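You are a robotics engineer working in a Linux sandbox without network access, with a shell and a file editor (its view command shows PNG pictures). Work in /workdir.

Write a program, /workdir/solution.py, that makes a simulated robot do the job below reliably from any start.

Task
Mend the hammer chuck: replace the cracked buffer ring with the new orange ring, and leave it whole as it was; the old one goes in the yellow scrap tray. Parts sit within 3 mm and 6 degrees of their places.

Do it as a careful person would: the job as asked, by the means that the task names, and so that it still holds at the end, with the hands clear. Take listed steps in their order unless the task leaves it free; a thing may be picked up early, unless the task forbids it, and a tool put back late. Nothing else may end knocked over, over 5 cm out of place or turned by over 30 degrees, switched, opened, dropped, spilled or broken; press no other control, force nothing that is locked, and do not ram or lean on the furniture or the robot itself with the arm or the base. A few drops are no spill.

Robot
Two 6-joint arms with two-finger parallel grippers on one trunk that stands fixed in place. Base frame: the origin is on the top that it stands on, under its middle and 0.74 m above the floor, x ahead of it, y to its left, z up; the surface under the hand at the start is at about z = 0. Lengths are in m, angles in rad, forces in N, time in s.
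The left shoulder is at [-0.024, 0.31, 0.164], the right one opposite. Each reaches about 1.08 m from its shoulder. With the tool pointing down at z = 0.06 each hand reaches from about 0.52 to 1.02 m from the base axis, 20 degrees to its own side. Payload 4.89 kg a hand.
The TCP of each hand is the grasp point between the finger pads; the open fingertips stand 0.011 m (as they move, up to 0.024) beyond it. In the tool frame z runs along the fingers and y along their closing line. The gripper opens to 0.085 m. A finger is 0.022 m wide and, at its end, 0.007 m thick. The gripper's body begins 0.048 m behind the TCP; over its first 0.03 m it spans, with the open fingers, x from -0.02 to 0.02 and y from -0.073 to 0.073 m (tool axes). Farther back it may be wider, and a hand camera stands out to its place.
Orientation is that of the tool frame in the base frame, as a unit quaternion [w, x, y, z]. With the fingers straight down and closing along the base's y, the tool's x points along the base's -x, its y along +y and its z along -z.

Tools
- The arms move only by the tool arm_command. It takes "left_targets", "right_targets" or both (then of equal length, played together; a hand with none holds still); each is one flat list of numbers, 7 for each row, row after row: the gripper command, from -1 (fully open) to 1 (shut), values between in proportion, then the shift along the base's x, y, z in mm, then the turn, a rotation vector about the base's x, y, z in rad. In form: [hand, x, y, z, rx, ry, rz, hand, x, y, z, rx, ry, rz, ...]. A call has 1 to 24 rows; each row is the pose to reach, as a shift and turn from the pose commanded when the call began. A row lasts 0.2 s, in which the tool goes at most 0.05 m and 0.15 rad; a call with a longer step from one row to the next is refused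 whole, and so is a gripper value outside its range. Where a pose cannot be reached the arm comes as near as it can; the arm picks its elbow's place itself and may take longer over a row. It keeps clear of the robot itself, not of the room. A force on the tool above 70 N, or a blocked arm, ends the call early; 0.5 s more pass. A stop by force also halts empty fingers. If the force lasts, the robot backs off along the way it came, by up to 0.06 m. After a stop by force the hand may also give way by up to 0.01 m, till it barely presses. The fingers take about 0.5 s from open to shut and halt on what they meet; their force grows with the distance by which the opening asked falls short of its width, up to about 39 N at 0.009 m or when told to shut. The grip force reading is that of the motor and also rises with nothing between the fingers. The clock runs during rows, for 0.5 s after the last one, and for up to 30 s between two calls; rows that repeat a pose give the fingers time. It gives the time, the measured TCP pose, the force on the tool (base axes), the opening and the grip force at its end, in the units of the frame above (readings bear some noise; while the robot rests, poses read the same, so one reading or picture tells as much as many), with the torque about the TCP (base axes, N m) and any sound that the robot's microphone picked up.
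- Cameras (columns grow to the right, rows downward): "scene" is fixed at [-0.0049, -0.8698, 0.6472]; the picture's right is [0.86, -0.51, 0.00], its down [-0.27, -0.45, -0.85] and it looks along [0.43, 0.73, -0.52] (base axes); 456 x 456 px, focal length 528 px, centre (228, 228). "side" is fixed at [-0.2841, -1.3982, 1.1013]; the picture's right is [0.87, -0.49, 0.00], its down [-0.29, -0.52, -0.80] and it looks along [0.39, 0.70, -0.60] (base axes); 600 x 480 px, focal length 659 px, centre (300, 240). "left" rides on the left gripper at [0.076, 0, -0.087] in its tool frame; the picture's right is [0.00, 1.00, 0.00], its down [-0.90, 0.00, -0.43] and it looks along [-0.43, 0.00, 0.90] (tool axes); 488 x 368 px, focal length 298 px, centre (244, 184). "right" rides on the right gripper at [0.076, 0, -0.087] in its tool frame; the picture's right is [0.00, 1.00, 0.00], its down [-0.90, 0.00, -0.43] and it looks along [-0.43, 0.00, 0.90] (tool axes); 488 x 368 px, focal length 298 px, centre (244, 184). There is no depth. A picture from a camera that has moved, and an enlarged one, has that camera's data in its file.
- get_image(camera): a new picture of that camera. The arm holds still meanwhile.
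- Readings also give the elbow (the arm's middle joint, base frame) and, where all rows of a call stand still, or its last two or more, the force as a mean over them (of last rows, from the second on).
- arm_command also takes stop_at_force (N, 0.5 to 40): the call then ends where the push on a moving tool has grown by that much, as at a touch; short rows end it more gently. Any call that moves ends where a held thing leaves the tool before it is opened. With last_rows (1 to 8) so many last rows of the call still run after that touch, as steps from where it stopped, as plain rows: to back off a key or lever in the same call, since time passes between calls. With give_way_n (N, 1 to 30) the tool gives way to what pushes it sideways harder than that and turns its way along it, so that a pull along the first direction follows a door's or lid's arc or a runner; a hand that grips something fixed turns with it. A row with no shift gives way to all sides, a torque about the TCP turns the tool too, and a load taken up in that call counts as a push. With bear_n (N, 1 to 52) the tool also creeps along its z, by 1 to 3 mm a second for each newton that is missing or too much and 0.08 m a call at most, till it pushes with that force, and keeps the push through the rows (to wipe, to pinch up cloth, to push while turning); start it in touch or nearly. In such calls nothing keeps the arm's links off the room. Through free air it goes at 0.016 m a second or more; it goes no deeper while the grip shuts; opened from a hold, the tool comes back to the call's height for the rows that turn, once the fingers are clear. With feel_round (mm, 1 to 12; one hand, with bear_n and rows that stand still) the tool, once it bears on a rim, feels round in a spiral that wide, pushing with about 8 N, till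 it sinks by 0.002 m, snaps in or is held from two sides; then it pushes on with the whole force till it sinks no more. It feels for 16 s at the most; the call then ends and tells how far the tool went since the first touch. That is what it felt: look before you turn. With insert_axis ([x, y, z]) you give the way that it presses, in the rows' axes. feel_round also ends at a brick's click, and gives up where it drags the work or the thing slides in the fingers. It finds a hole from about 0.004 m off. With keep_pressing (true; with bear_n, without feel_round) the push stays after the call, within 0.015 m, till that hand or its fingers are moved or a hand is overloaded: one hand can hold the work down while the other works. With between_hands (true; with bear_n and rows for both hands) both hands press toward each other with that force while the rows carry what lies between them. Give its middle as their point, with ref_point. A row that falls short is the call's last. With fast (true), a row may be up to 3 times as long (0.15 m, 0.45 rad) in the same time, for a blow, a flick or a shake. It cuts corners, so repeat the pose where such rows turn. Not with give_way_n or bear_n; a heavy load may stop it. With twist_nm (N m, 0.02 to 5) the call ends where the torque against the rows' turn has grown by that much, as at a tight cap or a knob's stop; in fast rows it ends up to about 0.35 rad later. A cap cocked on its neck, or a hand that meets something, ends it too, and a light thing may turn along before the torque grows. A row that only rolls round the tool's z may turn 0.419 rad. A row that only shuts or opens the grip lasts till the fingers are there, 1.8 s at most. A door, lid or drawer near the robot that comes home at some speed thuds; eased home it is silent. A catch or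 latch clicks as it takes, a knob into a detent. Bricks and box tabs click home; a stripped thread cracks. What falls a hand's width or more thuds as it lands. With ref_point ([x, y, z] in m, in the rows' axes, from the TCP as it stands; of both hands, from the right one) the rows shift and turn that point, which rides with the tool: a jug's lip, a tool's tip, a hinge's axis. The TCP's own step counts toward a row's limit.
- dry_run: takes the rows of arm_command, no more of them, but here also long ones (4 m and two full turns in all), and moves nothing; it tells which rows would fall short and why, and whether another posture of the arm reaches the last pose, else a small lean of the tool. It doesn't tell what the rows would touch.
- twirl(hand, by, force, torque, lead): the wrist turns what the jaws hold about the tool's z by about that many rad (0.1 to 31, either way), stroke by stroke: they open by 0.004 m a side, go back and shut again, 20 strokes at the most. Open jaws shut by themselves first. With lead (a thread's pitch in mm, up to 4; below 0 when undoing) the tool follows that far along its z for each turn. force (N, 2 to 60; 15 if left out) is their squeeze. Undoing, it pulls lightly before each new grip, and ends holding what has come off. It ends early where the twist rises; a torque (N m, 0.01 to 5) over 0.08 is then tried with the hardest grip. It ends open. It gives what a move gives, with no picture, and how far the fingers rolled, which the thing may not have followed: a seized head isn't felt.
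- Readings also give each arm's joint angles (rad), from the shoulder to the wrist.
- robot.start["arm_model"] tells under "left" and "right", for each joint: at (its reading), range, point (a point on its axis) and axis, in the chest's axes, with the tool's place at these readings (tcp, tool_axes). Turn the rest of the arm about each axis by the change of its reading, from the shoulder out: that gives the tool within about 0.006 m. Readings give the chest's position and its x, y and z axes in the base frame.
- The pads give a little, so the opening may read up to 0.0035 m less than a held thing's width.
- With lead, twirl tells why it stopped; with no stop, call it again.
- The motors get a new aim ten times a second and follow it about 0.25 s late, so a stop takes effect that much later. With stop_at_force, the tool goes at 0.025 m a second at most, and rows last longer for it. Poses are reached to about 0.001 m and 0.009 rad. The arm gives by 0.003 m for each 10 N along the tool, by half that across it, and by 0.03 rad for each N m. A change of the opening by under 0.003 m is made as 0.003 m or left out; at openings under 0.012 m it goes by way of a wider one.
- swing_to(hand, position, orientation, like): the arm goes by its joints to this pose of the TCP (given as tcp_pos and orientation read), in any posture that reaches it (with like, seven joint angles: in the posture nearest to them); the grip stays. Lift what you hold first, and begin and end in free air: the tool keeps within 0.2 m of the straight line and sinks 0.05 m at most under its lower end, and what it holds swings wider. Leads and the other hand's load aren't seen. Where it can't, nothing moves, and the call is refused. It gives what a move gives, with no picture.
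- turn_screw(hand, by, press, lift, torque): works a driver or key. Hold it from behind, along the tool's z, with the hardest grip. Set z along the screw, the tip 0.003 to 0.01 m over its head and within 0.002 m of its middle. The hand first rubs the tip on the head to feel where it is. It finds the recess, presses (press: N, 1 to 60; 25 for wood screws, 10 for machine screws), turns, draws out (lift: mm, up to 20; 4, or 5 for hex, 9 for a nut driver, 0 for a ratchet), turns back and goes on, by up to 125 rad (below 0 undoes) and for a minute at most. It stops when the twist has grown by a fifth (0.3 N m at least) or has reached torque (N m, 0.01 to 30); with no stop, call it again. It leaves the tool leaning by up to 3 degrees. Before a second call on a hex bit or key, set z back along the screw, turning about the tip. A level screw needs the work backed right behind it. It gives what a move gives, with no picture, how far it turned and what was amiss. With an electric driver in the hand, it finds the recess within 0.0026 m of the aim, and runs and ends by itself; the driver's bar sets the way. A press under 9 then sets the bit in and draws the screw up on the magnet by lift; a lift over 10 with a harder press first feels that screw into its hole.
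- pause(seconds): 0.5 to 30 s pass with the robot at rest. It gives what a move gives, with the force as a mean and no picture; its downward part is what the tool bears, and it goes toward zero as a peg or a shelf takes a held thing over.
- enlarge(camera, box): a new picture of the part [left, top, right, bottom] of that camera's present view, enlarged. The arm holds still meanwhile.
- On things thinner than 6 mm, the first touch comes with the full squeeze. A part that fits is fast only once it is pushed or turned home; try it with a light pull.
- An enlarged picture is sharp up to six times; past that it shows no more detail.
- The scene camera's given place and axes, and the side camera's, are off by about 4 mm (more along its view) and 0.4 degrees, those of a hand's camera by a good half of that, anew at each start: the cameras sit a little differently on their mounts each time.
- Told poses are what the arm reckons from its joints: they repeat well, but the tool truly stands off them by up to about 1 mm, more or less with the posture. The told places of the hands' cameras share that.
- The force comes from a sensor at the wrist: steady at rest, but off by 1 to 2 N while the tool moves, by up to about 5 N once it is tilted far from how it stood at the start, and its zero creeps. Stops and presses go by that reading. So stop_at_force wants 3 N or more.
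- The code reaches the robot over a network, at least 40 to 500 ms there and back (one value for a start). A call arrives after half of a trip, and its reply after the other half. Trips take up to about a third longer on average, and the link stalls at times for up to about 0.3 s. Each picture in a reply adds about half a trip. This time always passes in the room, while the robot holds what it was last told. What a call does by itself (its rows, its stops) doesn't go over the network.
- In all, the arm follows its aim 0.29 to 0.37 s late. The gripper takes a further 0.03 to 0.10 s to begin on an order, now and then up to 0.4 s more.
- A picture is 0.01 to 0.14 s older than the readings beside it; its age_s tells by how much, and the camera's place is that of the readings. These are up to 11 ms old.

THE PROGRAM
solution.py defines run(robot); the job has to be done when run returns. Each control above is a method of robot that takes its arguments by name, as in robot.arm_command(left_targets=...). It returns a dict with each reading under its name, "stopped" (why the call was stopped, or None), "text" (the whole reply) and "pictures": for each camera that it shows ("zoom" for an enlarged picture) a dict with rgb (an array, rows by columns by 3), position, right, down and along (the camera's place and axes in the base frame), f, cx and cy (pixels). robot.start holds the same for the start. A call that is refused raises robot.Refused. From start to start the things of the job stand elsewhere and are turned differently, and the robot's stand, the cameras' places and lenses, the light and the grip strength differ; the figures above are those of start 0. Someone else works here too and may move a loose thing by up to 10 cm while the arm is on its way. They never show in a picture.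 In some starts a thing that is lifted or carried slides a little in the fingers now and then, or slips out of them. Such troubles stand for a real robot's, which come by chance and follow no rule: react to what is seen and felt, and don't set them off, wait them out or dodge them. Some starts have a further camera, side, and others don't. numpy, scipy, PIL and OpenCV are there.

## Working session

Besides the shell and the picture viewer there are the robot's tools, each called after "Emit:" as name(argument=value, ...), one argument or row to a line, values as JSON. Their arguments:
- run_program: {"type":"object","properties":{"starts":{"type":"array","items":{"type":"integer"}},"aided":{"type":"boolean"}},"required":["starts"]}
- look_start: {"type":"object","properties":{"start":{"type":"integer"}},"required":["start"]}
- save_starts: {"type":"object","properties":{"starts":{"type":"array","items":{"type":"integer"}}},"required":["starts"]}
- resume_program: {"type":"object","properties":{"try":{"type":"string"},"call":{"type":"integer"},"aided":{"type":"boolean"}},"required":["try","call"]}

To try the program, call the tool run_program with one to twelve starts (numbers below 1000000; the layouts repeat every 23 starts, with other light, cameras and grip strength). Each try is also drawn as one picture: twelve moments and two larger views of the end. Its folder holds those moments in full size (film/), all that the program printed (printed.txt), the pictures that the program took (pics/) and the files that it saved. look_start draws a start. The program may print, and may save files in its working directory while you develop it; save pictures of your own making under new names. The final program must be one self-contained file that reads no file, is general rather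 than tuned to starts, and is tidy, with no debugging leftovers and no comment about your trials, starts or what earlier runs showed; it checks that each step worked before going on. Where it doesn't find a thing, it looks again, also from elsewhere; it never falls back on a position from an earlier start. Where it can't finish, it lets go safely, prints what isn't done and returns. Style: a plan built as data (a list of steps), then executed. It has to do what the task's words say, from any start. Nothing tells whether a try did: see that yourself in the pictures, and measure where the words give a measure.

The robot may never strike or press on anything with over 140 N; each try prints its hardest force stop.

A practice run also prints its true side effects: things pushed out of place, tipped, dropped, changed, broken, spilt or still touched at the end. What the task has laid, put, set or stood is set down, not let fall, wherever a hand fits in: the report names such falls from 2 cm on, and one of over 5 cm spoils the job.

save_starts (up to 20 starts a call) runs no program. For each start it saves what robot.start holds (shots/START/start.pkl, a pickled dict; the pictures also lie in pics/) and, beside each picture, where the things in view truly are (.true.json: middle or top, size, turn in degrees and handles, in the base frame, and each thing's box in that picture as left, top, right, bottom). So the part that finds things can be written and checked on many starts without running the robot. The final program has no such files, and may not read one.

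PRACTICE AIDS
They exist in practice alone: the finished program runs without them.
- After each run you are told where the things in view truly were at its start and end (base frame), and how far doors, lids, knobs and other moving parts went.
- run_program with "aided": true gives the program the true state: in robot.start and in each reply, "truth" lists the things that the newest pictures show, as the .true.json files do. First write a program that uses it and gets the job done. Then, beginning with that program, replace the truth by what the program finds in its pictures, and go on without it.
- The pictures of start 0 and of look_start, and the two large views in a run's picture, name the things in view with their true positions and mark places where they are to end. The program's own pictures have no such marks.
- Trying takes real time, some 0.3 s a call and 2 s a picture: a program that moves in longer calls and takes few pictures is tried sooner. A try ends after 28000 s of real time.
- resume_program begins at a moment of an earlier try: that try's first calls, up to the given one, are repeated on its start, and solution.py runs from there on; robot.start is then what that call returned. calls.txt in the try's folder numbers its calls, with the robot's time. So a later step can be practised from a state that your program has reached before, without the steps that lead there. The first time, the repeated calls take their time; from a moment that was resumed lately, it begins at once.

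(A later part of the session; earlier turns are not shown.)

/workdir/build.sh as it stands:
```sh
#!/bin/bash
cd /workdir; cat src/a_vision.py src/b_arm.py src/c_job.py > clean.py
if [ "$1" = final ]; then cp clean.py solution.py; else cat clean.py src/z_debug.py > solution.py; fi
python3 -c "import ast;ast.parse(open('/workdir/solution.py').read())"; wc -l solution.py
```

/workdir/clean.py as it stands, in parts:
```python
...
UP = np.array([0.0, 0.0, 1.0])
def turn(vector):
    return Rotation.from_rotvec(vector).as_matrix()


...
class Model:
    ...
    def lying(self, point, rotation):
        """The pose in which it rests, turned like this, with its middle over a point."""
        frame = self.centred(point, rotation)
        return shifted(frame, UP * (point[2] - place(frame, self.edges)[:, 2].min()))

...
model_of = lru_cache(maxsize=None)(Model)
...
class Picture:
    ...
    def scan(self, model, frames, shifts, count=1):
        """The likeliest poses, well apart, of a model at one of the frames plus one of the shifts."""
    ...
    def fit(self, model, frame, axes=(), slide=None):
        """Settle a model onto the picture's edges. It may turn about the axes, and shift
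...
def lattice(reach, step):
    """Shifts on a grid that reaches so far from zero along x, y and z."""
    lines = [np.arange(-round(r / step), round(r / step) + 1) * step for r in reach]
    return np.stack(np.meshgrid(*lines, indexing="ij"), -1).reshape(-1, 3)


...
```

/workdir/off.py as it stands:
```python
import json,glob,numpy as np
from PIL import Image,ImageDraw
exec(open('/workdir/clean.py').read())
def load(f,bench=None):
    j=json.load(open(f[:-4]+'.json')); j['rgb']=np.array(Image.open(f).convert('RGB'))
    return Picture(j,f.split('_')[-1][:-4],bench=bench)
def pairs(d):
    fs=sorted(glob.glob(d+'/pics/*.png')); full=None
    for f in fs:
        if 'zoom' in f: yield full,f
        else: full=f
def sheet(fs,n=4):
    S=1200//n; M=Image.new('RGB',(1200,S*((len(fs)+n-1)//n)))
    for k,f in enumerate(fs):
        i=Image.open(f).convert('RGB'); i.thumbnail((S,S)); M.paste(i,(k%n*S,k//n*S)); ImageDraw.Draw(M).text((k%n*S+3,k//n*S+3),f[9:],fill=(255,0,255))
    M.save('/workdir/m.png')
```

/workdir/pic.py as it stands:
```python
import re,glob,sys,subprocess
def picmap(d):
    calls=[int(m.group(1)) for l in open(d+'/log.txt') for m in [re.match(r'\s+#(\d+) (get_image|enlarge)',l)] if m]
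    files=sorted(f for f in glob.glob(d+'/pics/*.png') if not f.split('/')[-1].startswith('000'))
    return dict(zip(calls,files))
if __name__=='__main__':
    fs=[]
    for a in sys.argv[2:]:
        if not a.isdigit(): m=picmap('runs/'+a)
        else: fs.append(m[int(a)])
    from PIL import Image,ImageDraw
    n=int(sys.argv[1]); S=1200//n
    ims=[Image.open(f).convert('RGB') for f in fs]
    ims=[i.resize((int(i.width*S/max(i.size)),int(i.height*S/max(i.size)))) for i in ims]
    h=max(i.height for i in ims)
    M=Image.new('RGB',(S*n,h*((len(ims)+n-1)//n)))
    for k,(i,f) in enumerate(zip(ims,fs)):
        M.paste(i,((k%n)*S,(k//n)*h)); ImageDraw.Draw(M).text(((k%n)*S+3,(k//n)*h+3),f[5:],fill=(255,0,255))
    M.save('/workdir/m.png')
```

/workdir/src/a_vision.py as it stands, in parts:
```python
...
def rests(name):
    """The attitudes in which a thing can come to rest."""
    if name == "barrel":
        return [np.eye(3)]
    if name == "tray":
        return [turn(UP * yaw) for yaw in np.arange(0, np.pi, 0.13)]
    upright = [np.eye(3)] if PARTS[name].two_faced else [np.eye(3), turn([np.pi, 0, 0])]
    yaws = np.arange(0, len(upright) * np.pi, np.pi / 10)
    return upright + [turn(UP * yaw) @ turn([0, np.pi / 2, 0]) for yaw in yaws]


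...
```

```bash
cd /workdir && awk '/^fit/{if($0 ~ /shape/){n++; a[n]=$0}} /^spot /{ if(n>0){print "   first: " a[1]; best=""; bs=0; for(i=1;i<=n;i++){split(a[i],p,"shape "); split(p[2],q," "); if(q[1]*q[3]>bs){bs=q[1]*q[3];best=a[i]}}; print "   best: " best}; print substr($0,1,90); n=0} /#[0-9]+ (get_image)/{n=0; print $1}' runs/046_start68/log.txt | sed -n 10,90p
```

```text
   first: fit [] (345.3 -16.0 31.4) shape 0.04 col 0.32 az0.000 0.1s
   best: fit [] (345.3 -16.0 31.4) shape 0.04 col 0.32 az0.000 0.1s
spot ['grip sleeve'] False (300.0 -50.0 125.0) az1.00 ERR(296.0 131.0 96.0) tilt90 3 6.6s
#38
#43
#48
   first: fit [] (14.2 -202.4 26.0) shape 0.71 col 0.98 az0.000 0.1s
   best: fit [] (14.2 -202.4 26.0) shape 0.71 col 0.98 az0.000 0.1s
spot ['grip sleeve'] True (3.5 -179.3 28.9) az0.00 ERR(-0.5 1.7 -0.1) tilt90 3 5.3s
#57
   first: fit [] (14.1 -203.0 27.3) shape 0.71 col 1.00 az0.000 0.1s
   best: fit [] (14.1 -203.1 26.9) shape 0.73 col 0.98 az0.004 0.1s
spot ['grip sleeve'] True (3.3 -179.9 28.9) az0.00 ERR(-0.7 1.1 -0.1) tilt90 3 8.4s
#60
   first: fit [] (-1.8 -158.6 32.0) shape 0.27 col 0.83 az0.000 0.1s
   best: fit [] (-4.1 -159.6 35.0) shape 0.40 col 0.84 az-0.126 0.1s
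spot ['grip sleeve'] False (3.3 -179.9 28.9) az0.00 ERR(-0.7 1.1 -0.1) tilt90 3 8.1s
#66
   first: fit [] (-1.1 -170.6 49.2) shape 0.26 col 0.90 az-1.000 0.1s
   best: fit [] (8.5 -196.4 50.9) shape 0.37 col 0.86 az-0.748 0.1s
spot ['grip sleeve'] False (3.3 -179.9 28.9) az0.00 ERR(-0.7 1.1 -0.1) tilt90 3 6.9s
#78
   first: fit [] (14.2 -202.8 27.1) shape 0.72 col 1.00 az0.000 0.1s
   best: fit [] (14.2 -202.8 27.1) shape 0.72 col 1.00 az0.000 0.1s
spot ['grip sleeve'] True (3.4 -179.6 28.9) az0.00 ERR(-0.6 1.4 -0.1) tilt90 3 9.0s
#86
   first: fit [] (-0.9 -170.7 48.9) shape 0.29 col 0.99 az-1.000 0.1s
   best: fit [] (-4.8 -162.0 32.1) shape 0.41 col 0.92 az-0.108 0.1s
spot ['grip sleeve'] False (3.4 -179.6 28.9) az0.00 ERR(-0.6 1.4 -0.1) tilt90 3 9.1s
#91
   first: fit [] (-0.8 -170.6 48.8) shape 0.27 col 0.95 az-1.000 0.1s
   best: fit [] (14.1 -202.8 27.1) shape 0.73 col 0.98 az0.003 0.1s
spot ['grip sleeve'] True (3.3 -179.6 29.1) az0.00 ERR(-0.7 1.4 0.1) tilt90 3 8.2s
#100
   first: fit [] (14.0 -203.0 27.2) shape 0.70 col 1.00 az0.000 0.1s
   best: fit [] (14.0 -203.0 27.2) shape 0.70 col 1.00 az0.000 0.1s
spot ['grip sleeve'] True (3.2 -179.8 28.9) az0.00 ERR(-0.8 1.2 -0.1) tilt90 3 8.9s
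#108
   first: fit [] (-0.7 -170.5 49.5) shape 0.25 col 0.97 az-1.000 0.1s
   best: fit [] (7.9 -195.6 52.7) shape 0.35 col 0.97 az-0.754 0.1s
spot ['grip sleeve'] False (3.2 -179.8 28.9) az0.00 ERR(-0.8 1.2 -0.1) tilt90 3 8.4s
#119
   first: fit [] (-0.8 -170.6 48.9) shape 0.28 col 0.97 az-1.000 0.1s
   best: fit [] (8.8 -196.6 50.3) shape 0.37 col 0.97 az-0.744 0.1s
spot ['grip sleeve'] False (3.5 -179.5 29.1) az0.00 ERR(-0.5 1.5 0.1) tilt90 3 8.6s
#130
   first: fit [] (-0.8 -170.6 48.7) shape 0.27 col 0.99 az-1.000 0.1s
   best: fit [] (7.8 -195.5 53.3) shape 0.37 col 0.99 az-0.749 0.1s
spot ['grip sleeve'] False (3.5 -179.8 28.9) az0.00 ERR(-0.5 1.2 -0.1) tilt90 3 9.3s
#136
   first: fit [] (-2.0 -158.5 32.1) shape 0.28 col 0.83 az0.000 0.1s
   best: fit [] (-4.1 -163.9 29.7) shape 0.47 col 0.86 az-0.068 0.1s
spot ['grip sleeve'] False (3.3 -179.7 28.9) az0.00 ERR(-0.7 1.3 -0.1) tilt90 3 8.5s
#142
   first: fit [] (14.1 -202.7 27.0) shape 0.73 col 1.00 az0.000 0.1s
   best: fit [] (14.1 -202.7 27.0) shape 0.73 col 1.00 az0.000 0.1s
spot ['grip sleeve'] True (3.3 -179.5 28.9) az0.00 ERR(-0.7 1.5 -0.1) tilt90 3 0.8s
#151
   first: fit [] (14.2 -202.8 27.1) shape 0.70 col 0.99 az0.000 0.1s
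   best: fit [] (14.3 -202.8 26.7) shape 0.71 col 0.99 az0.004 0.1s
spot ['grip sleeve'] True (3.4 -179.7 28.9) az0.00 ERR(-0.6 1.3 -0.1) tilt90 3 8.9s
#154
   first: fit [] (13.8 -202.4 27.4) shape 0.82 col 0.94 az0.000 0.1s
   best: fit [] (13.8 -202.4 27.4) shape 0.82 col 0.94 az0.000 0.1s
spot ['grip sleeve'] True (3.2 -179.6 28.9) az0.00 ERR(-0.8 1.4 -0.1) tilt90 3 0.6s
#161
#167
   first: fit [] (334.2 -144.4 21.9) shape 0.18 col 0.63 az0.000 0.1s
   best: fit [] (280.8 -170.0 20.8) shape 0.48 col 0.79 az0.157 0.1s
spot ['grip sleeve'] False (284.0 -126.6 172.1) az-0.42 ERR(78.0 -67.6 147.1) tilt180 3 4.
#173
#178
#183
   first: fit [] (205.6 -57.6 48.7) shape 0.86 col 0.98 az-1.000 0.1s
   best: fit [] (205.6 -57.6 48.7) shape 0.86 col 0.98 az-1.000 0.1s
spot ['grip sleeve'] True (205.4 -57.5 25.0) az-1.00 ERR(-0.6 1.5 0.0) tilt180 3 0.5s
#188
   first: fit [] (205.8 -58.0 48.4) shape 0.78 col 0.65 az-1.000 0.1s
   best: fit [] (205.8 -58.0 48.4) shape 0.78 col 0.65 az-1.000 0.1s
spot ['grip sleeve'] True (205.6 -57.5 25.0) az-1.00 ERR(-0.4 1.5 0.0) tilt180 3 0.6s
#191
```

```bash
cd /workdir && grep -n "enlarge" runs/046_start68/log.txt | awk '{print $2}' | tr '\n' ' '; python3 pic.py 4 046_start68 57 58 60 61 86 87 142 143
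```

```text
#14 #18 #22 #27 #31 #33 #34 #35 #36 #39 #40 #41 #42 #44 #45 #46 #49 #58 #61 #62 #63 #64 #67 #68 #69 #70 #79 #87 #88 #89 #90 #92 #101 #109 #110 #111 #112 #120 #121 #122 #123 #131 #132 #133 #134 #137 #138 #139 #140 #143 #152 #155 #162 #168 #169 #170 #171 #174 #175 #176 #177 #179 #180 #181 #184 #189 #192 #199 #210 #215 #218 #225 #236 #237 #238 #239 #244 #247 #254 #265 #270 #273 #280 #292 
```

```bash
cd /workdir && cat > e50.py <<'E'
from off import *
from pic import picmap
import time
m=picmap('runs/046_start68')
model=model_of(('grip sleeve',))
shifts=lattice((0.024,0.024,0),0.0015)
for step in (10,16,20,30):
    out=[]; t=time.process_time()
    for full,z in ((48,49),(57,58),(60,61),(66,67),(78,79),(86,87),(91,92),(108,109),(119,120),(130,131),(136,137),(142,143)):
        P=load(m[full]); Z=load(m[z],P.bench)
        floor=np.array([0.0035,-0.18,0])
        rs=[np.eye(3),turn([np.pi,0,0])]+[turn(UP*y)@turn([0,np.pi/2,0]) for y in np.arange(0,2*np.pi,np.pi/step)]
        f=Z.scan(model,[model.lying(floor,r) for r in rs],shifts)
        b=Z.fit(model,f[0],() if abs(f[0][2,2])>0.9 else [UP])
        out.append('%.2f'%b.shape)
    print(step,' '.join(out),'%.1fs'%((time.process_time()-t)/12))
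E
python3 e50.py
```

```text
Traceback (most recent call last):
  File "/workdir/e50.py", line 14, in <module>
    b=Z.fit(model,f[0],() if abs(f[0][2,2])>0.9 else [UP])
                  ~^^^
IndexError: list index out of range
```

```bash
cd /workdir && ls runs/046_start68/pics/*.png | head -30; ls runs/046_start68/pics/*.png | wc -l; grep -c "#.* \(get_image\|enlarge\)" runs/046_start68/log.txt; python3 -c "
from pic import picmap
m=picmap('runs/046_start68'); print([(k,m[k][-16:]) for k in (48,49,57,58,60,61)])"
```

```text
runs/046_start68/pics/124_zoom.png
runs/046_start68/pics/129_left.png
runs/046_start68/pics/132_left.png
runs/046_start68/pics/136_left.png
runs/046_start68/pics/139_left.png
runs/046_start68/pics/140_zoom.png
runs/046_start68/pics/144_left.png
runs/046_start68/pics/145_zoom.png
runs/046_start68/pics/148_left.png
runs/046_start68/pics/149_zoom.png
runs/046_start68/pics/154_left.png
runs/046_start68/pics/155_zoom.png
runs/046_start68/pics/158_left.png
runs/046_start68/pics/159_zoom.png
runs/046_start68/pics/160_left.png
runs/046_start68/pics/161_zoom.png
runs/046_start68/pics/162_zoom.png
runs/046_start68/pics/164_zoom.png
runs/046_start68/pics/166_zoom.png
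runs/046_start68/pics/169_left.png
runs/046_start68/pics/170_zoom.png
runs/046_start68/pics/171_zoom.png
runs/046_start68/pics/172_zoom.png
runs/046_start68/pics/174_zoom.png
runs/046_start68/pics/175_scene.png
runs/046_start68/pics/176_zoom.png
runs/046_start68/pics/177_zoom.png
runs/046_start68/pics/179_zoom.png
runs/046_start68/pics/182_left.png
runs/046_start68/pics/183_zoom.png
136
135
[(48, 'ics/179_zoom.png'), (49, 'ics/182_left.png'), (57, 'ics/183_zoom.png'), (58, 'ics/191_left.png'), (60, 'ics/192_zoom.png'), (61, 'ics/195_left.png')]
```

```bash
cd /workdir && sed -i 's/    return dict(zip(calls,files))/    return dict(zip(calls,files[len(files)-len(calls):]))/' pic.py && python3 e50.py && python3 pic.py 4 046_start68 57 58 60 61 86 87 136 137
```

```text
10 0.72 0.25 0.27 0.26 0.24 0.24 0.26 0.25 0.29 0.24 0.29 0.26 0.8s
16 0.72 0.70 0.71 0.71 0.71 0.72 0.72 0.72 0.70 0.69 0.71 0.73 1.2s
20 0.72 0.70 0.71 0.71 0.71 0.72 0.72 0.72 0.70 0.69 0.71 0.73 1.4s
30 0.72 0.70 0.71 0.71 0.71 0.72 0.72 0.72 0.70 0.68 0.71 0.73 2.0s
```

View /workdir/m.png

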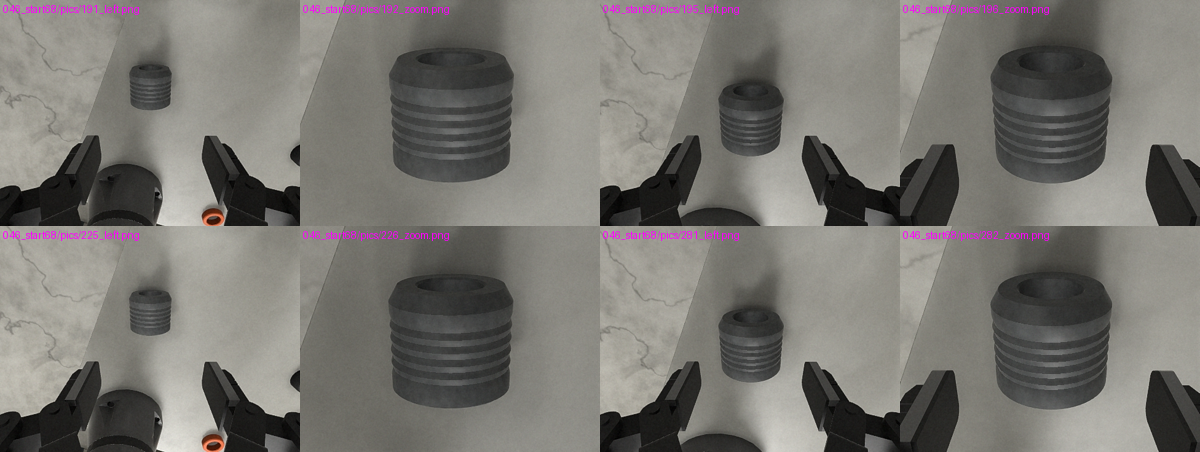

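```bash
cd /workdir && sed -i 's|yaws = np.arange(0, len(upright) \* np.pi, np.pi / 10)|yaws = np.arange(0, len(upright) * np.pi, np.pi / 20)|' src/a_vision.py && grep -n "np.pi / 20" src/a_vision.py && ./build.sh
```

```text
344:    yaws = np.arange(0, len(upright) * np.pi, np.pi / 20)
1451 solution.py
```

Emit:
run_program(
  starts=[63,67,68,72],
  aided=true,
)

```text
start 63: the program ran to its end; ended at 512 s after 299 calls; force stops 0; side effects: none; picture: runs/047_start63/film.png
truly, at the start (base frame, m): hammer nose barrel middle [0.407, -0.355, 0.064], turned -123.0 degrees; orange ring middle [0.295, -0.233, 0.007], turned -47.0 degrees; grey grip sleeve middle [0.407, -0.355, 0.083], turned -123.0 degrees; black dust cap middle [0.407, -0.355, 0.12], turned -123.0 degrees; scrap tray top [0.255, -0.417, 0.004], turned 163.0 degrees; hammer chuck leaflet middle [0.628, -0.141, 0.133], turned -91.0 degrees; short bronze ring gear middle [0.416, -0.6, 0.007], turned -90.0 degrees; tall black ring gear middle [0.326, -0.6, 0.01], turned -90.0 degrees; gearbox end cover middle [0.503, -0.6, 0.008], turned -90.0 degrees; upper drill shell middle [0.392, 0.118, 0.012], turned -90.0 degrees; gearbox housing middle [0.336, -0.72, 0.038], turned -90.0 degrees; large ball bearing middle [0.426, -0.73, 0.005], turned -90.0 degrees; yellow scrap tray middle [0.255, -0.417, 0.015], turned 163.0 degrees; grey terminal block middle [0.491, 0.215, 0.015], turned -90.0 degrees
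truly, at the end (base frame, m): hammer nose barrel middle [0.408, -0.356, 0.064], turned -124.0 degrees; orange ring middle [0.408, -0.356, 0.069], turned -49.0 degrees; grey grip sleeve middle [0.408, -0.356, 0.083], turned -125.0 degrees; black dust cap middle [0.408, -0.356, 0.12], turned -124.0 degrees; cracked buffer ring middle [0.257, -0.418, 0.011], turned 5.0 degrees; scrap tray top [0.255, -0.417, 0.004], turned 163.0 degrees; yellow scrap tray middle [0.255, -0.417, 0.015], turned 163.0 degrees; hammer chuck leaflet middle [0.628, -0.141, 0.133], turned -91.0 degrees; short bronze ring gear middle [0.416, -0.6, 0.007], turned -90.0 degrees; tall black ring gear middle [0.326, -0.6, 0.01], turned -90.0 degrees; gearbox end cover middle [0.503, -0.6, 0.008], turned -90.0 degrees
The chuck is mended and the cracked ring lies in the scrap tray.
calls 299 clock 512.3 cpu 49

start 67: the program ran to its end; ended at 589 s after 326 calls; force stops 0; side effects: none; picture: runs/047_start67/film.png
truly, at the start (base frame, m): hammer nose barrel middle [0.334, -0.184, 0.064], turned -137.0 degrees; orange ring middle [0.258, -0.422, 0.007], turned -131.0 degrees; grey grip sleeve middle [0.334, -0.184, 0.083], turned -137.0 degrees; black dust cap middle [0.334, -0.184, 0.12], turned -137.0 degrees; scrap tray top [0.375, -0.337, 0.004], turned 12.0 degrees; short bronze ring gear middle [0.416, -0.6, 0.007], turned -90.0 degrees; tall black ring gear middle [0.326, -0.6, 0.01], turned -90.0 degrees; gearbox end cover middle [0.503, -0.6, 0.008], turned -90.0 degrees; gearbox housing middle [0.336, -0.72, 0.038], turned -90.0 degrees; large ball bearing middle [0.426, -0.73, 0.005], turned -90.0 degrees; hammer chuck leaflet middle [0.578,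 -0.189, 0.133], turned -92.0 degrees; upper drill shell middle [0.392, 0.118, 0.012], turned -90.0 degrees; yellow scrap tray middle [0.375, -0.337, 0.015], turned 12.0 degrees; mixer gearbox leaflet middle [0.648, -0.845, 0.133], turned -90.0 degrees; drill battery middle [0.259, 0.165, 0.024], turned -90.0 degrees; grey terminal block middle [0.491, 0.215, 0.015], turned -90.0 degrees
truly, at the end (base frame, m): hammer nose barrel middle [0.333, -0.183, 0.064], turned -137.0 degrees; orange ring middle [0.334, -0.183, 0.069], turned -127.0 degrees; grey grip sleeve middle [0.333, -0.183, 0.083], turned -137.0 degrees; black dust cap middle [0.333, -0.183, 0.12], turned -137.0 degrees; cracked buffer ring middle [0.375, -0.335, 0.011], turned 128.0 degrees; scrap tray top [0.375, -0.337, 0.004], turned 12.0 degrees; hammer chuck leaflet middle [0.578, -0.189, 0.133], turned -92.0 degrees; yellow scrap tray middle [0.375, -0.337, 0.015], turned 12.0 degrees; upper drill shell middle [0.392, 0.118, 0.012], turned -90.0 degrees
stop ring: it slipped out of the fingers
grip sleeve: it is no longer under the hand
The chuck is mended and the cracked ring lies in the scrap tray.
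calls 326 clock 588.6 cpu 106

start 68: the program ran to its end; ended at 465 s after 325 calls; force stops 0; side effects: none; picture: runs/047_start68/film.png
truly, at the start (base frame, m): hammer nose barrel middle [0.425, -0.115, 0.064], turned -108.0 degrees; orange ring middle [0.265, -0.407, 0.007], turned 33.0 degrees; grey grip sleeve middle [0.425, -0.115, 0.083], turned -108.0 degrees; black dust cap middle [0.425, -0.115, 0.12], turned -108.0 degrees; scrap tray top [0.428, -0.333, 0.004], turned 147.0 degrees; gearbox end cover middle [0.503, -0.6, 0.008], turned -90.0 degrees; upper drill shell middle [0.392, 0.118, 0.012], turned -90.0 degrees; hammer chuck leaflet middle [0.629, -0.247, 0.133], turned -87.0 degrees; short bronze ring gear middle [0.416, -0.6, 0.007], turned -90.0 degrees; yellow scrap tray middle [0.428, -0.333, 0.015], turned 147.0 degrees; drill battery middle [0.259, 0.165, 0.024], turned -90.0 degrees; mixer gearbox leaflet middle [0.648, -0.845, 0.133], turned -90.0 degrees; tall black ring gear middle [0.326, -0.6, 0.01], turned -90.0 degrees; large ball bearing middle [0.426, -0.73, 0.005], turned -90.0 degrees; grey terminal block middle [0.491, 0.215, 0.015], turned -90.0 degrees; gearbox housing middle [0.336, -0.72, 0.038], turned -90.0 degrees
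truly, at the end (base frame, m): hammer nose barrel middle [0.425, -0.115, 0.064], turned -108.0 degrees; orange ring middle [0.426, -0.115, 0.069], turned 38.0 degrees; grey grip sleeve middle [0.426, -0.115, 0.083], turned -108.0 degrees; black dust cap middle [0.425, -0.115, 0.12], turned -115.0 degrees; cracked buffer ring middle [0.428, -0.333, 0.011], turned -127.0 degrees; scrap tray top [0.428, -0.333, 0.004], turned 147.0 degrees; hammer chuck leaflet middle [0.629, -0.247, 0.133], turned -87.0 degrees; upper drill shell middle [0.392, 0.118, 0.012], turned -90.0 degrees; yellow scrap tray middle [0.428, -0.333, 0.015], turned 147.0 degrees; drill battery middle [0.259, 0.165, 0.024], turned -90.0 degrees
dust cap: the dust cap is not where it was
dust cap: it is no longer under the hand
The chuck is mended and the cracked ring lies in the scrap tray.
calls 325 clock 464.9 cpu 68

start 72: the program ran to its end; ended at 419 s after 300 calls; force stops 0; side effects: none; picture: runs/047_start72/film.png
truly, at the start (base frame, m): hammer nose barrel middle [0.381, -0.355, 0.064], turned -127.0 degrees; orange ring middle [0.36, -0.529, 0.007], turned -161.0 degrees; grey grip sleeve middle [0.381, -0.355, 0.083], turned -127.0 degrees; black dust cap middle [0.381, -0.355, 0.12], turned -127.0 degrees; scrap tray top [0.169, -0.598, 0.004], turned -174.0 degrees; upper drill shell middle [0.392, -0.082, 0.012], turned -90.0 degrees; drill battery middle [0.259, -0.035, 0.024], turned -90.0 degrees; grey terminal block middle [0.491, 0.015, 0.015], turned -90.0 degrees; lower drill shell middle [0.337, 0.116, 0.018], turned -90.0 degrees; green control board middle [0.491, 0.075, 0.016], turned -90.0 degrees; blue capacitor middle [0.491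, 0.13, 0.015], turned -90.0 degrees; cordless drill leaflet middle [0.637, 0.145, 0.133], turned -90.0 degrees; hammer chuck leaflet middle [0.628, -0.346, 0.133], turned -90.0 degrees; drill motor middle [0.494, 0.21, 0.018], turned -90.0 degrees
truly, at the end (base frame, m): hammer nose barrel middle [0.38, -0.355, 0.064], turned -127.0 degrees; orange ring middle [0.38, -0.354, 0.069], turned -157.0 degrees; grey grip sleeve middle [0.38, -0.355, 0.083], turned -128.0 degrees; black dust cap middle [0.38, -0.355, 0.12], turned -127.0 degrees; cracked buffer ring middle [0.169, -0.601, 0.011], turned 118.0 degrees; scrap tray top [0.169, -0.599, 0.004], turned -174.0 degrees; hammer chuck leaflet middle [0.628, -0.346, 0.133], turned -90.0 degrees; drill motor middle [0.494, 0.21, 0.018], turned -90.0 degrees; cordless drill leaflet middle [0.637, 0.145, 0.133], turned -90.0 degrees; blue capacitor middle [0.491, 0.13, 0.015], turned -90.0 degrees; lower drill shell middle [0.337, 0.116, 0.018], turned -90.0 degrees; green control board middle [0.491, 0.075, 0.016], turned -90.0 degrees; trigger switch middle [0.251, 0.338, 0.016], turned -90.0 degrees; upper drill shell middle [0.392, -0.082, 0.012], turned -90.0 degrees; grey terminal block middle [0.491, 0.015, 0.015], turned -90.0 degrees
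The chuck is mended and the cracked ring lies in the scrap tray.
calls 300 clock 418.8 cpu 45
```

```bash
cd /workdir && grep -v "dry\|enlarge\|get_image" runs/047_start68/log.txt | cut -c1-150 | awk '/^bring/{exit} {print}' | awk '/^fit/{c++; if(c>4) next} !/^fit/{c=0} {print}' | tail -75; echo ======; grep -v "dry\|^fit\|enlarge\|get_image" runs/047_start67/log.txt | grep -B8 -A6 "no longer" | cut -c1-150
```

```text
fit [] (424.8 -123.6 -12.1) shape 0.74 col 0.86 az1.000 0.1s
fit [] (537.1 -425.9 -7.2) shape 0.23 col 0.41 az1.000 0.1s
fit [] (394.1 -178.4 11.3) shape 0.17 col 0.72 az1.000 0.1s
fit [] (265.1 -415.1 -12.1) shape 0.94 col 0.91 az1.000 0.1s
   #13 t16 r (225.2 -886.3 399.8) F [0.1, 0.0, -0.1] w85.1 gf0.1   
   #14 t22 r (-286.3 -709.3 400.4) F [0.8, -0.5, 0.0] w85.1 gf0.0   
   #15 t23 r (-300.8 -689.2 399.5) F [0.0, -1.5, -0.2] w85.1 gf0.1   
take_over [] (None, 'left') 0.0s
   #17 t26 l (359.7 -120.3 330.2) F [-1.0, 0.0, 0.3] w85.1 gf0.0   
   #20 t30 l (360.5 -299.7 329.6) F [-1.4, 0.7, 0.4] w85.1 gf0.0   
   #23 t32 l (307.8 -341.1 330.1) F [-1.2, 0.3, 0.3] w85.1 gf0.1   
take_over [] (None, 'left') 0.0s
   #25 t34 l (307.8 -341.0 330.1) F [-1.1, 0.4, 0.1] w58.3 gf0.1   
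choose ['dust cap'] (417.8 -137.2 132.5) yaw 0.00 tilt (0.0 -0.0 0.0) 0.1s
   #27 t38 l (417.8 -137.3 190.1) F [-1.1, -0.9, 0.8] w58.3 gf0.0   
fit [] (408.4 -126.5 9.4) shape 0.31 col 1.00 az1.000 0.1s
spot_on_spindle ['dust cap'] False (417.8 -137.2 120.0) az1.00 ERR(-7.2 -22.2 0.0) tilt0 5 0.2s
pick ['dust cap'] TROUBLE the dust cap is not where it was
fit [] (424.4 -113.1 0.5) shape 0.73 col 0.99 az1.000 0.1s
spot ['barrel'] True (424.6 -113.0 64.0) az1.00 ERR(-0.4 2.0 0.0) tilt0 5 0.3s
fit [] (424.1 -113.1 1.7) shape 0.68 col 1.00 az1.000 0.1s
fit [] (424.1 -113.1 109.0) shape 0.74 col 0.99 az1.000 0.1s
spot_on_spindle ['dust cap'] True (424.8 -112.9 120.0) az1.00 ERR(-0.2 2.1 0.0) tilt0 5 0.3s
take_over [] (None, 'left') 0.0s
   #34 t40 l (417.8 -137.2 190.1) F [-1.2, -0.8, 1.0] w58.3 gf0.1   
choose ['dust cap'] (424.8 -112.9 132.5) yaw -0.52 tilt (0.0 -0.0 0.0) 0.1s
   #36 t43 l (424.7 -113.3 190.4) F [-1.1, 0.0, 0.8] w58.3 gf0.1   
fit [] (425.3 -112.9 -0.3) shape 0.69 col 1.00 az1.000 0.1s
fit [] (425.3 -112.9 108.4) shape 0.79 col 0.99 az1.000 0.1s
spot_on_spindle ['dust cap'] True (425.2 -112.8 120.0) az1.00 ERR(0.2 2.2 0.0) tilt0 5 0.3s
   #40 t45 l (425.3 -112.4 190.0) F [-0.4, 0.5, 0.4] w58.3 gf0.0   
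fit [] (425.5 -112.7 0.2) shape 0.74 col 0.99 az1.000 0.1s
   #44 t48 l (411.1 -160.8 189.8) F [-0.6, -0.1, 0.2] w58.3 gf0.0   
fit [] (426.9 -113.6 0.7) shape 0.67 col 0.98 az1.000 0.1s
   #48 t52 l (425.4 -112.8 190.0) F [-1.3, 0.1, 0.6] w58.3 gf0.0   
fit [] (426.6 -115.0 0.1) shape 0.74 col 0.96 az1.000 0.1s
   #52 t58 l (459.2 -101.0 189.2) F [-1.5, -0.5, 0.5] w58.3 gf0.1   
   #53 t61 l (471.9 -96.0 190.4) F [-0.7, -0.3, 0.4] w58.3 gf0.1   
fit [] (424.2 -113.3 1.0) shape 0.74 col 0.91 az1.000 0.1s
   #57 t65 l (425.4 -113.1 189.9) F [-0.5, 0.5, 0.4] w58.3 gf0.1   
fit [] (424.4 -115.1 0.5) shape 0.75 col 0.99 az1.000 0.1s
calibrate ['barrel'] (-1.1 0.5 0.7)(-1.1 0.2 -1.9) 1.4s
choose ['dust cap'] (425.2 -112.8 132.5) yaw 1.57 tilt (0.0 -0.0 0.0) 0.1s
   #61 t67 l (425.4 -113.0 189.9) F [-0.8, 0.6, 0.4] w58.3 gf0.1   
fit [] (425.3 -114.4 1.2) shape 0.72 col 1.00 az1.000 0.1s
fit [] (425.3 -114.4 108.4) shape 0.75 col 0.99 az1.000 0.1s
spot_on_spindle ['dust cap'] True (425.3 -114.0 120.0) az1.00 ERR(0.3 1.0 0.0) tilt0 5 0.2s
   #64 t68 l (425.0 -113.8 189.9) F [-0.6, 0.3, 0.2] w58.3 gf0.1   
   #65 t73 l (425.2 -114.0 132.4) F [-0.9, 0.5, 0.5] w58.3 gf0.0 {'stop_at_force': 7}  
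   #66 t74 l (425.1 -114.1 132.5) F [-1.2, 0.3, 1.0] w44.0 gf4.7   
   #67 t78 l (424.8 -114.0 190.6) F [-0.9, 0.0, -0.6] w44.0 gf4.6 {'stop_at_force': 28}  ['heard: pop']
   #68 t79 l (424.8 -114.0 190.4) F [-0.5, 0.1, -0.5] w44.0 gf4.5   
   #69 t81 l (424.8 -114.0 190.3) F [-0.7, 0.4, -0.7] w44.0 gf19.5   
fit [] (425.1 -112.9 165.0) shape 0.71 col 0.87 az1.000 0.1s
fit [] (425.1 -112.9 165.0) shape 0.70 col 0.87 az1.000 0.1s
fit [] (426.1 -122.0 173.5) shape 0.43 col 0.77 az0.996 0.1s
fit [] (425.4 -115.4 174.7) shape 0.37 col 0.86 az0.938 0.1s
look_in_hand [] dust cap hold (-1.1 -0.4 25.3) lean 1.0 w44.0 ERR(-1.9 -0.2 1.0) tilt0 0.7s
pick ['dust cap'] (None, 'left') 2.8s
choose ['dust cap'] (319.6 -185.7 25.4) yaw 1.58 tilt (-1.0 -0.0 0.0) 0.1s
   #73 t84 l (320.1 -135.5 189.9) F [-0.6, -0.2, 0.1] w44.0 gf19.0   
confirm [] True 0.0s
   #75 t86 l (319.4 -186.1 189.8) F [-0.7, 0.9, -0.5] w44.0 gf19.6   
   #76 t91 l (320.0 -186.0 76.1) F [-1.6, 0.0, 0.0] w43.6 gf19.4 {'stop_at_force': 8}  
   #77 t96 l (319.5 -185.4 30.5) F [-1.3, 0.2, 0.6] w43.6 gf19.2 {'stop_at_force': 4} stopped in row 19 (left hand): the force on the tool changed by 
   #78 t97 l (319.5 -185.4 30.5) F [-0.9, 0.7, 0.6] w56.1 gf0.1   
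   #79 t101 l (319.3 -185.1 190.4) F [-0.4, -0.1, -0.6] w56.1 gf0.0   
   #80 t102 l (319.2 -185.2 190.3) F [-0.4, -0.2, -0.2] w56.1 gf0.0   
set_aside [] (None, 'left') 0.2s
   #81 t103 l (319.2 -185.3 190.2) F [-0.5, 0.1, -0.2] w56.1 gf0.2   
fit [] (319.7 -185.8 -0.5) shape 0.79 col 0.99 az1.000 0.1s
spot ['dust cap'] True (319.7 -185.9 12.0) az1.00 ERR(-0.3 1.1 0.0) tilt0 4 0.6s
======
bring ['stop ring', 'spindle'] (None, 'left') 3.9s
take_over [] (None, 'left') 0.0s
   #236 t397 l (332.4 -180.9 190.2) F [-0.3, -0.4, 0.4] w72.0 gf0.1   
choose ['grip sleeve'] (209.3 -234.8 35.0) yaw -1.31 tilt (0.0 -0.0 0.0) 0.2s
   #238 t400 l (209.5 -235.1 189.8) F [0.0, -0.4, 0.3] w72.0 gf0.1   
spot ['grip sleeve'] True (209.9 -235.1 25.0) az1.00 ERR(-0.1 0.9 0.0) tilt0 3 1.0s
   #241 t407 l (209.6 -234.3 85.0) F [-0.2, -0.2, 0.6] w72.0 gf0.1 {'stop_at_force': 7}  
spot ['grip sleeve'] False (209.9 -235.1 25.0) az1.00 ERR(-3.1 -80.1 0.0) tilt0 3 0.1s
pick ['grip sleeve'] TROUBLE it is no longer under the hand
   #247 t439 l (210.0 -235.0 190.2) F [-0.1, 0.1, -0.5] w72.0 gf0.0   
   #248 t440 l (209.1 -234.3 190.3) F [-0.4, 0.1, -0.5] w72.0 gf0.1   
spot ['grip sleeve'] False (209.9 -235.1 25.0) az1.00 ERR(-3.1 -80.1 0.0) tilt0 3 1.9s
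take_over [] (None, 'left') 0.0s
   #254 t475 l (209.2 -234.3 190.3) F [0.0, 0.0, -0.6] w72.0 gf0.1   
choose ['grip sleeve'] (212.7 -153.6 35.0) yaw -1.05 tilt (0.0 -0.0 0.0) 0.2s
```

```bash
cd /workdir && grep -v "dry\|^fit\|enlarge\|get_image" runs/047_start68/log.txt | grep -B4 -A3 "no longer" | cut -c1-150; grep -v "dry\|^fit\|enlarge\|get_image" runs/047_start67/log.txt | grep -B10 -A8 "TROUBLE it slipped" | cut -c1-190 | head -30; ./build.sh final; cp solution.py final_v2.py; rm -rf src_v4; cp -r src src_v4; python3 -m pyflakes solution.py 2>&1 | head
```

```text
   #268 t377 l (320.4 -185.5 190.5) F [-0.9, 0.6, -0.5] w58.3 gf0.0   
spot ['dust cap'] True (319.6 -185.3 12.0) az1.00 ERR(-0.4 1.7 0.0) tilt0 4 0.5s
   #271 t383 l (319.7 -185.5 74.6) F [-0.6, 0.3, 0.1] w58.3 gf0.1 {'stop_at_force': 7}  
spot ['dust cap'] False (319.6 -185.3 12.0) az1.00 ERR(22.6 96.7 0.0) tilt0 4 0.1s
pick ['dust cap'] TROUBLE it is no longer under the hand
   #277 t406 l (319.2 -185.4 189.5) F [-0.7, 0.3, -0.1] w58.3 gf0.1   
spot ['dust cap'] True (296.5 -280.8 12.0) az1.00 ERR(-0.5 1.2 0.0) tilt0 4 0.6s
take_over [] (None, 'left') 0.0s
bring ['grip sleeve', 'bench'] (None, 'left') 2.0s
take_over [] (None, 'left') 0.0s
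   #99 t163 l (210.2 -234.7 190.7) F [0.2, -0.6, -0.2] w60.8 gf0.2   
choose ['stop ring'] (333.3 -182.5 99.0) yaw 1.31 tilt (0.0 -0.0 0.0) 0.1s
   #101 t166 l (334.0 -182.6 189.4) F [0.1, -0.4, 0.6] w60.8 gf0.1   
spot_on_spindle ['stop ring'] True (332.9 -182.3 80.5) az1.00 ERR(-1.1 1.7 -0.5) tilt0 3 0.2s
   #104 t168 l (332.2 -182.8 190.3) F [0.3, -0.2, 0.4] w60.8 gf0.0   
   #105 t174 l (333.0 -181.9 99.0) F [-0.2, -0.1, 0.9] w60.8 gf0.1 {'stop_at_force': 7}  
   #106 t175 l (333.1 -182.0 99.2) F [-0.2, -0.3, 1.3] w46.8 gf41.7   
   #107 t178 l (333.6 -181.7 129.7) F [0.0, 0.5, 0.0] w30.0 gf42.3 {'stop_at_force': 8} stopped in row 9 (left hand): the held thing left the tool; the commanded pose is now the  
pick ['stop ring'] TROUBLE it slipped out of the fingers
   #108 t180 l (333.6 -181.7 129.7) F [0.1, -0.1, -0.2] w59.6 gf0.0   
   #109 t182 l (333.4 -181.4 190.1) F [0.0, 0.0, 0.2] w59.6 gf0.2   
spot_on_spindle ['stop ring'] True (332.6 -182.3 80.5) az1.00 ERR(-0.4 1.7 -0.5) tilt0 3 0.2s
take_over [] (None, 'left') 0.0s
   #112 t185 l (333.4 -181.4 190.0) F [-0.3, 0.1, 0.5] w59.6 gf0.1   
choose ['stop ring'] (332.6 -182.3 99.0) yaw 0.79 tilt (0.0 -0.0 0.0) 0.1s
   #114 t187 l (332.8 -182.6 190.0) F [0.1, -0.1, 0.0] w59.6 gf0.1   
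spot_on_spindle ['stop ring'] True (333.0 -182.5 80.5) az1.00 ERR(-0.0 1.5 -0.5) tilt0 3 0.2s
1396 solution.py
python3.13: No module named pyflakes
```

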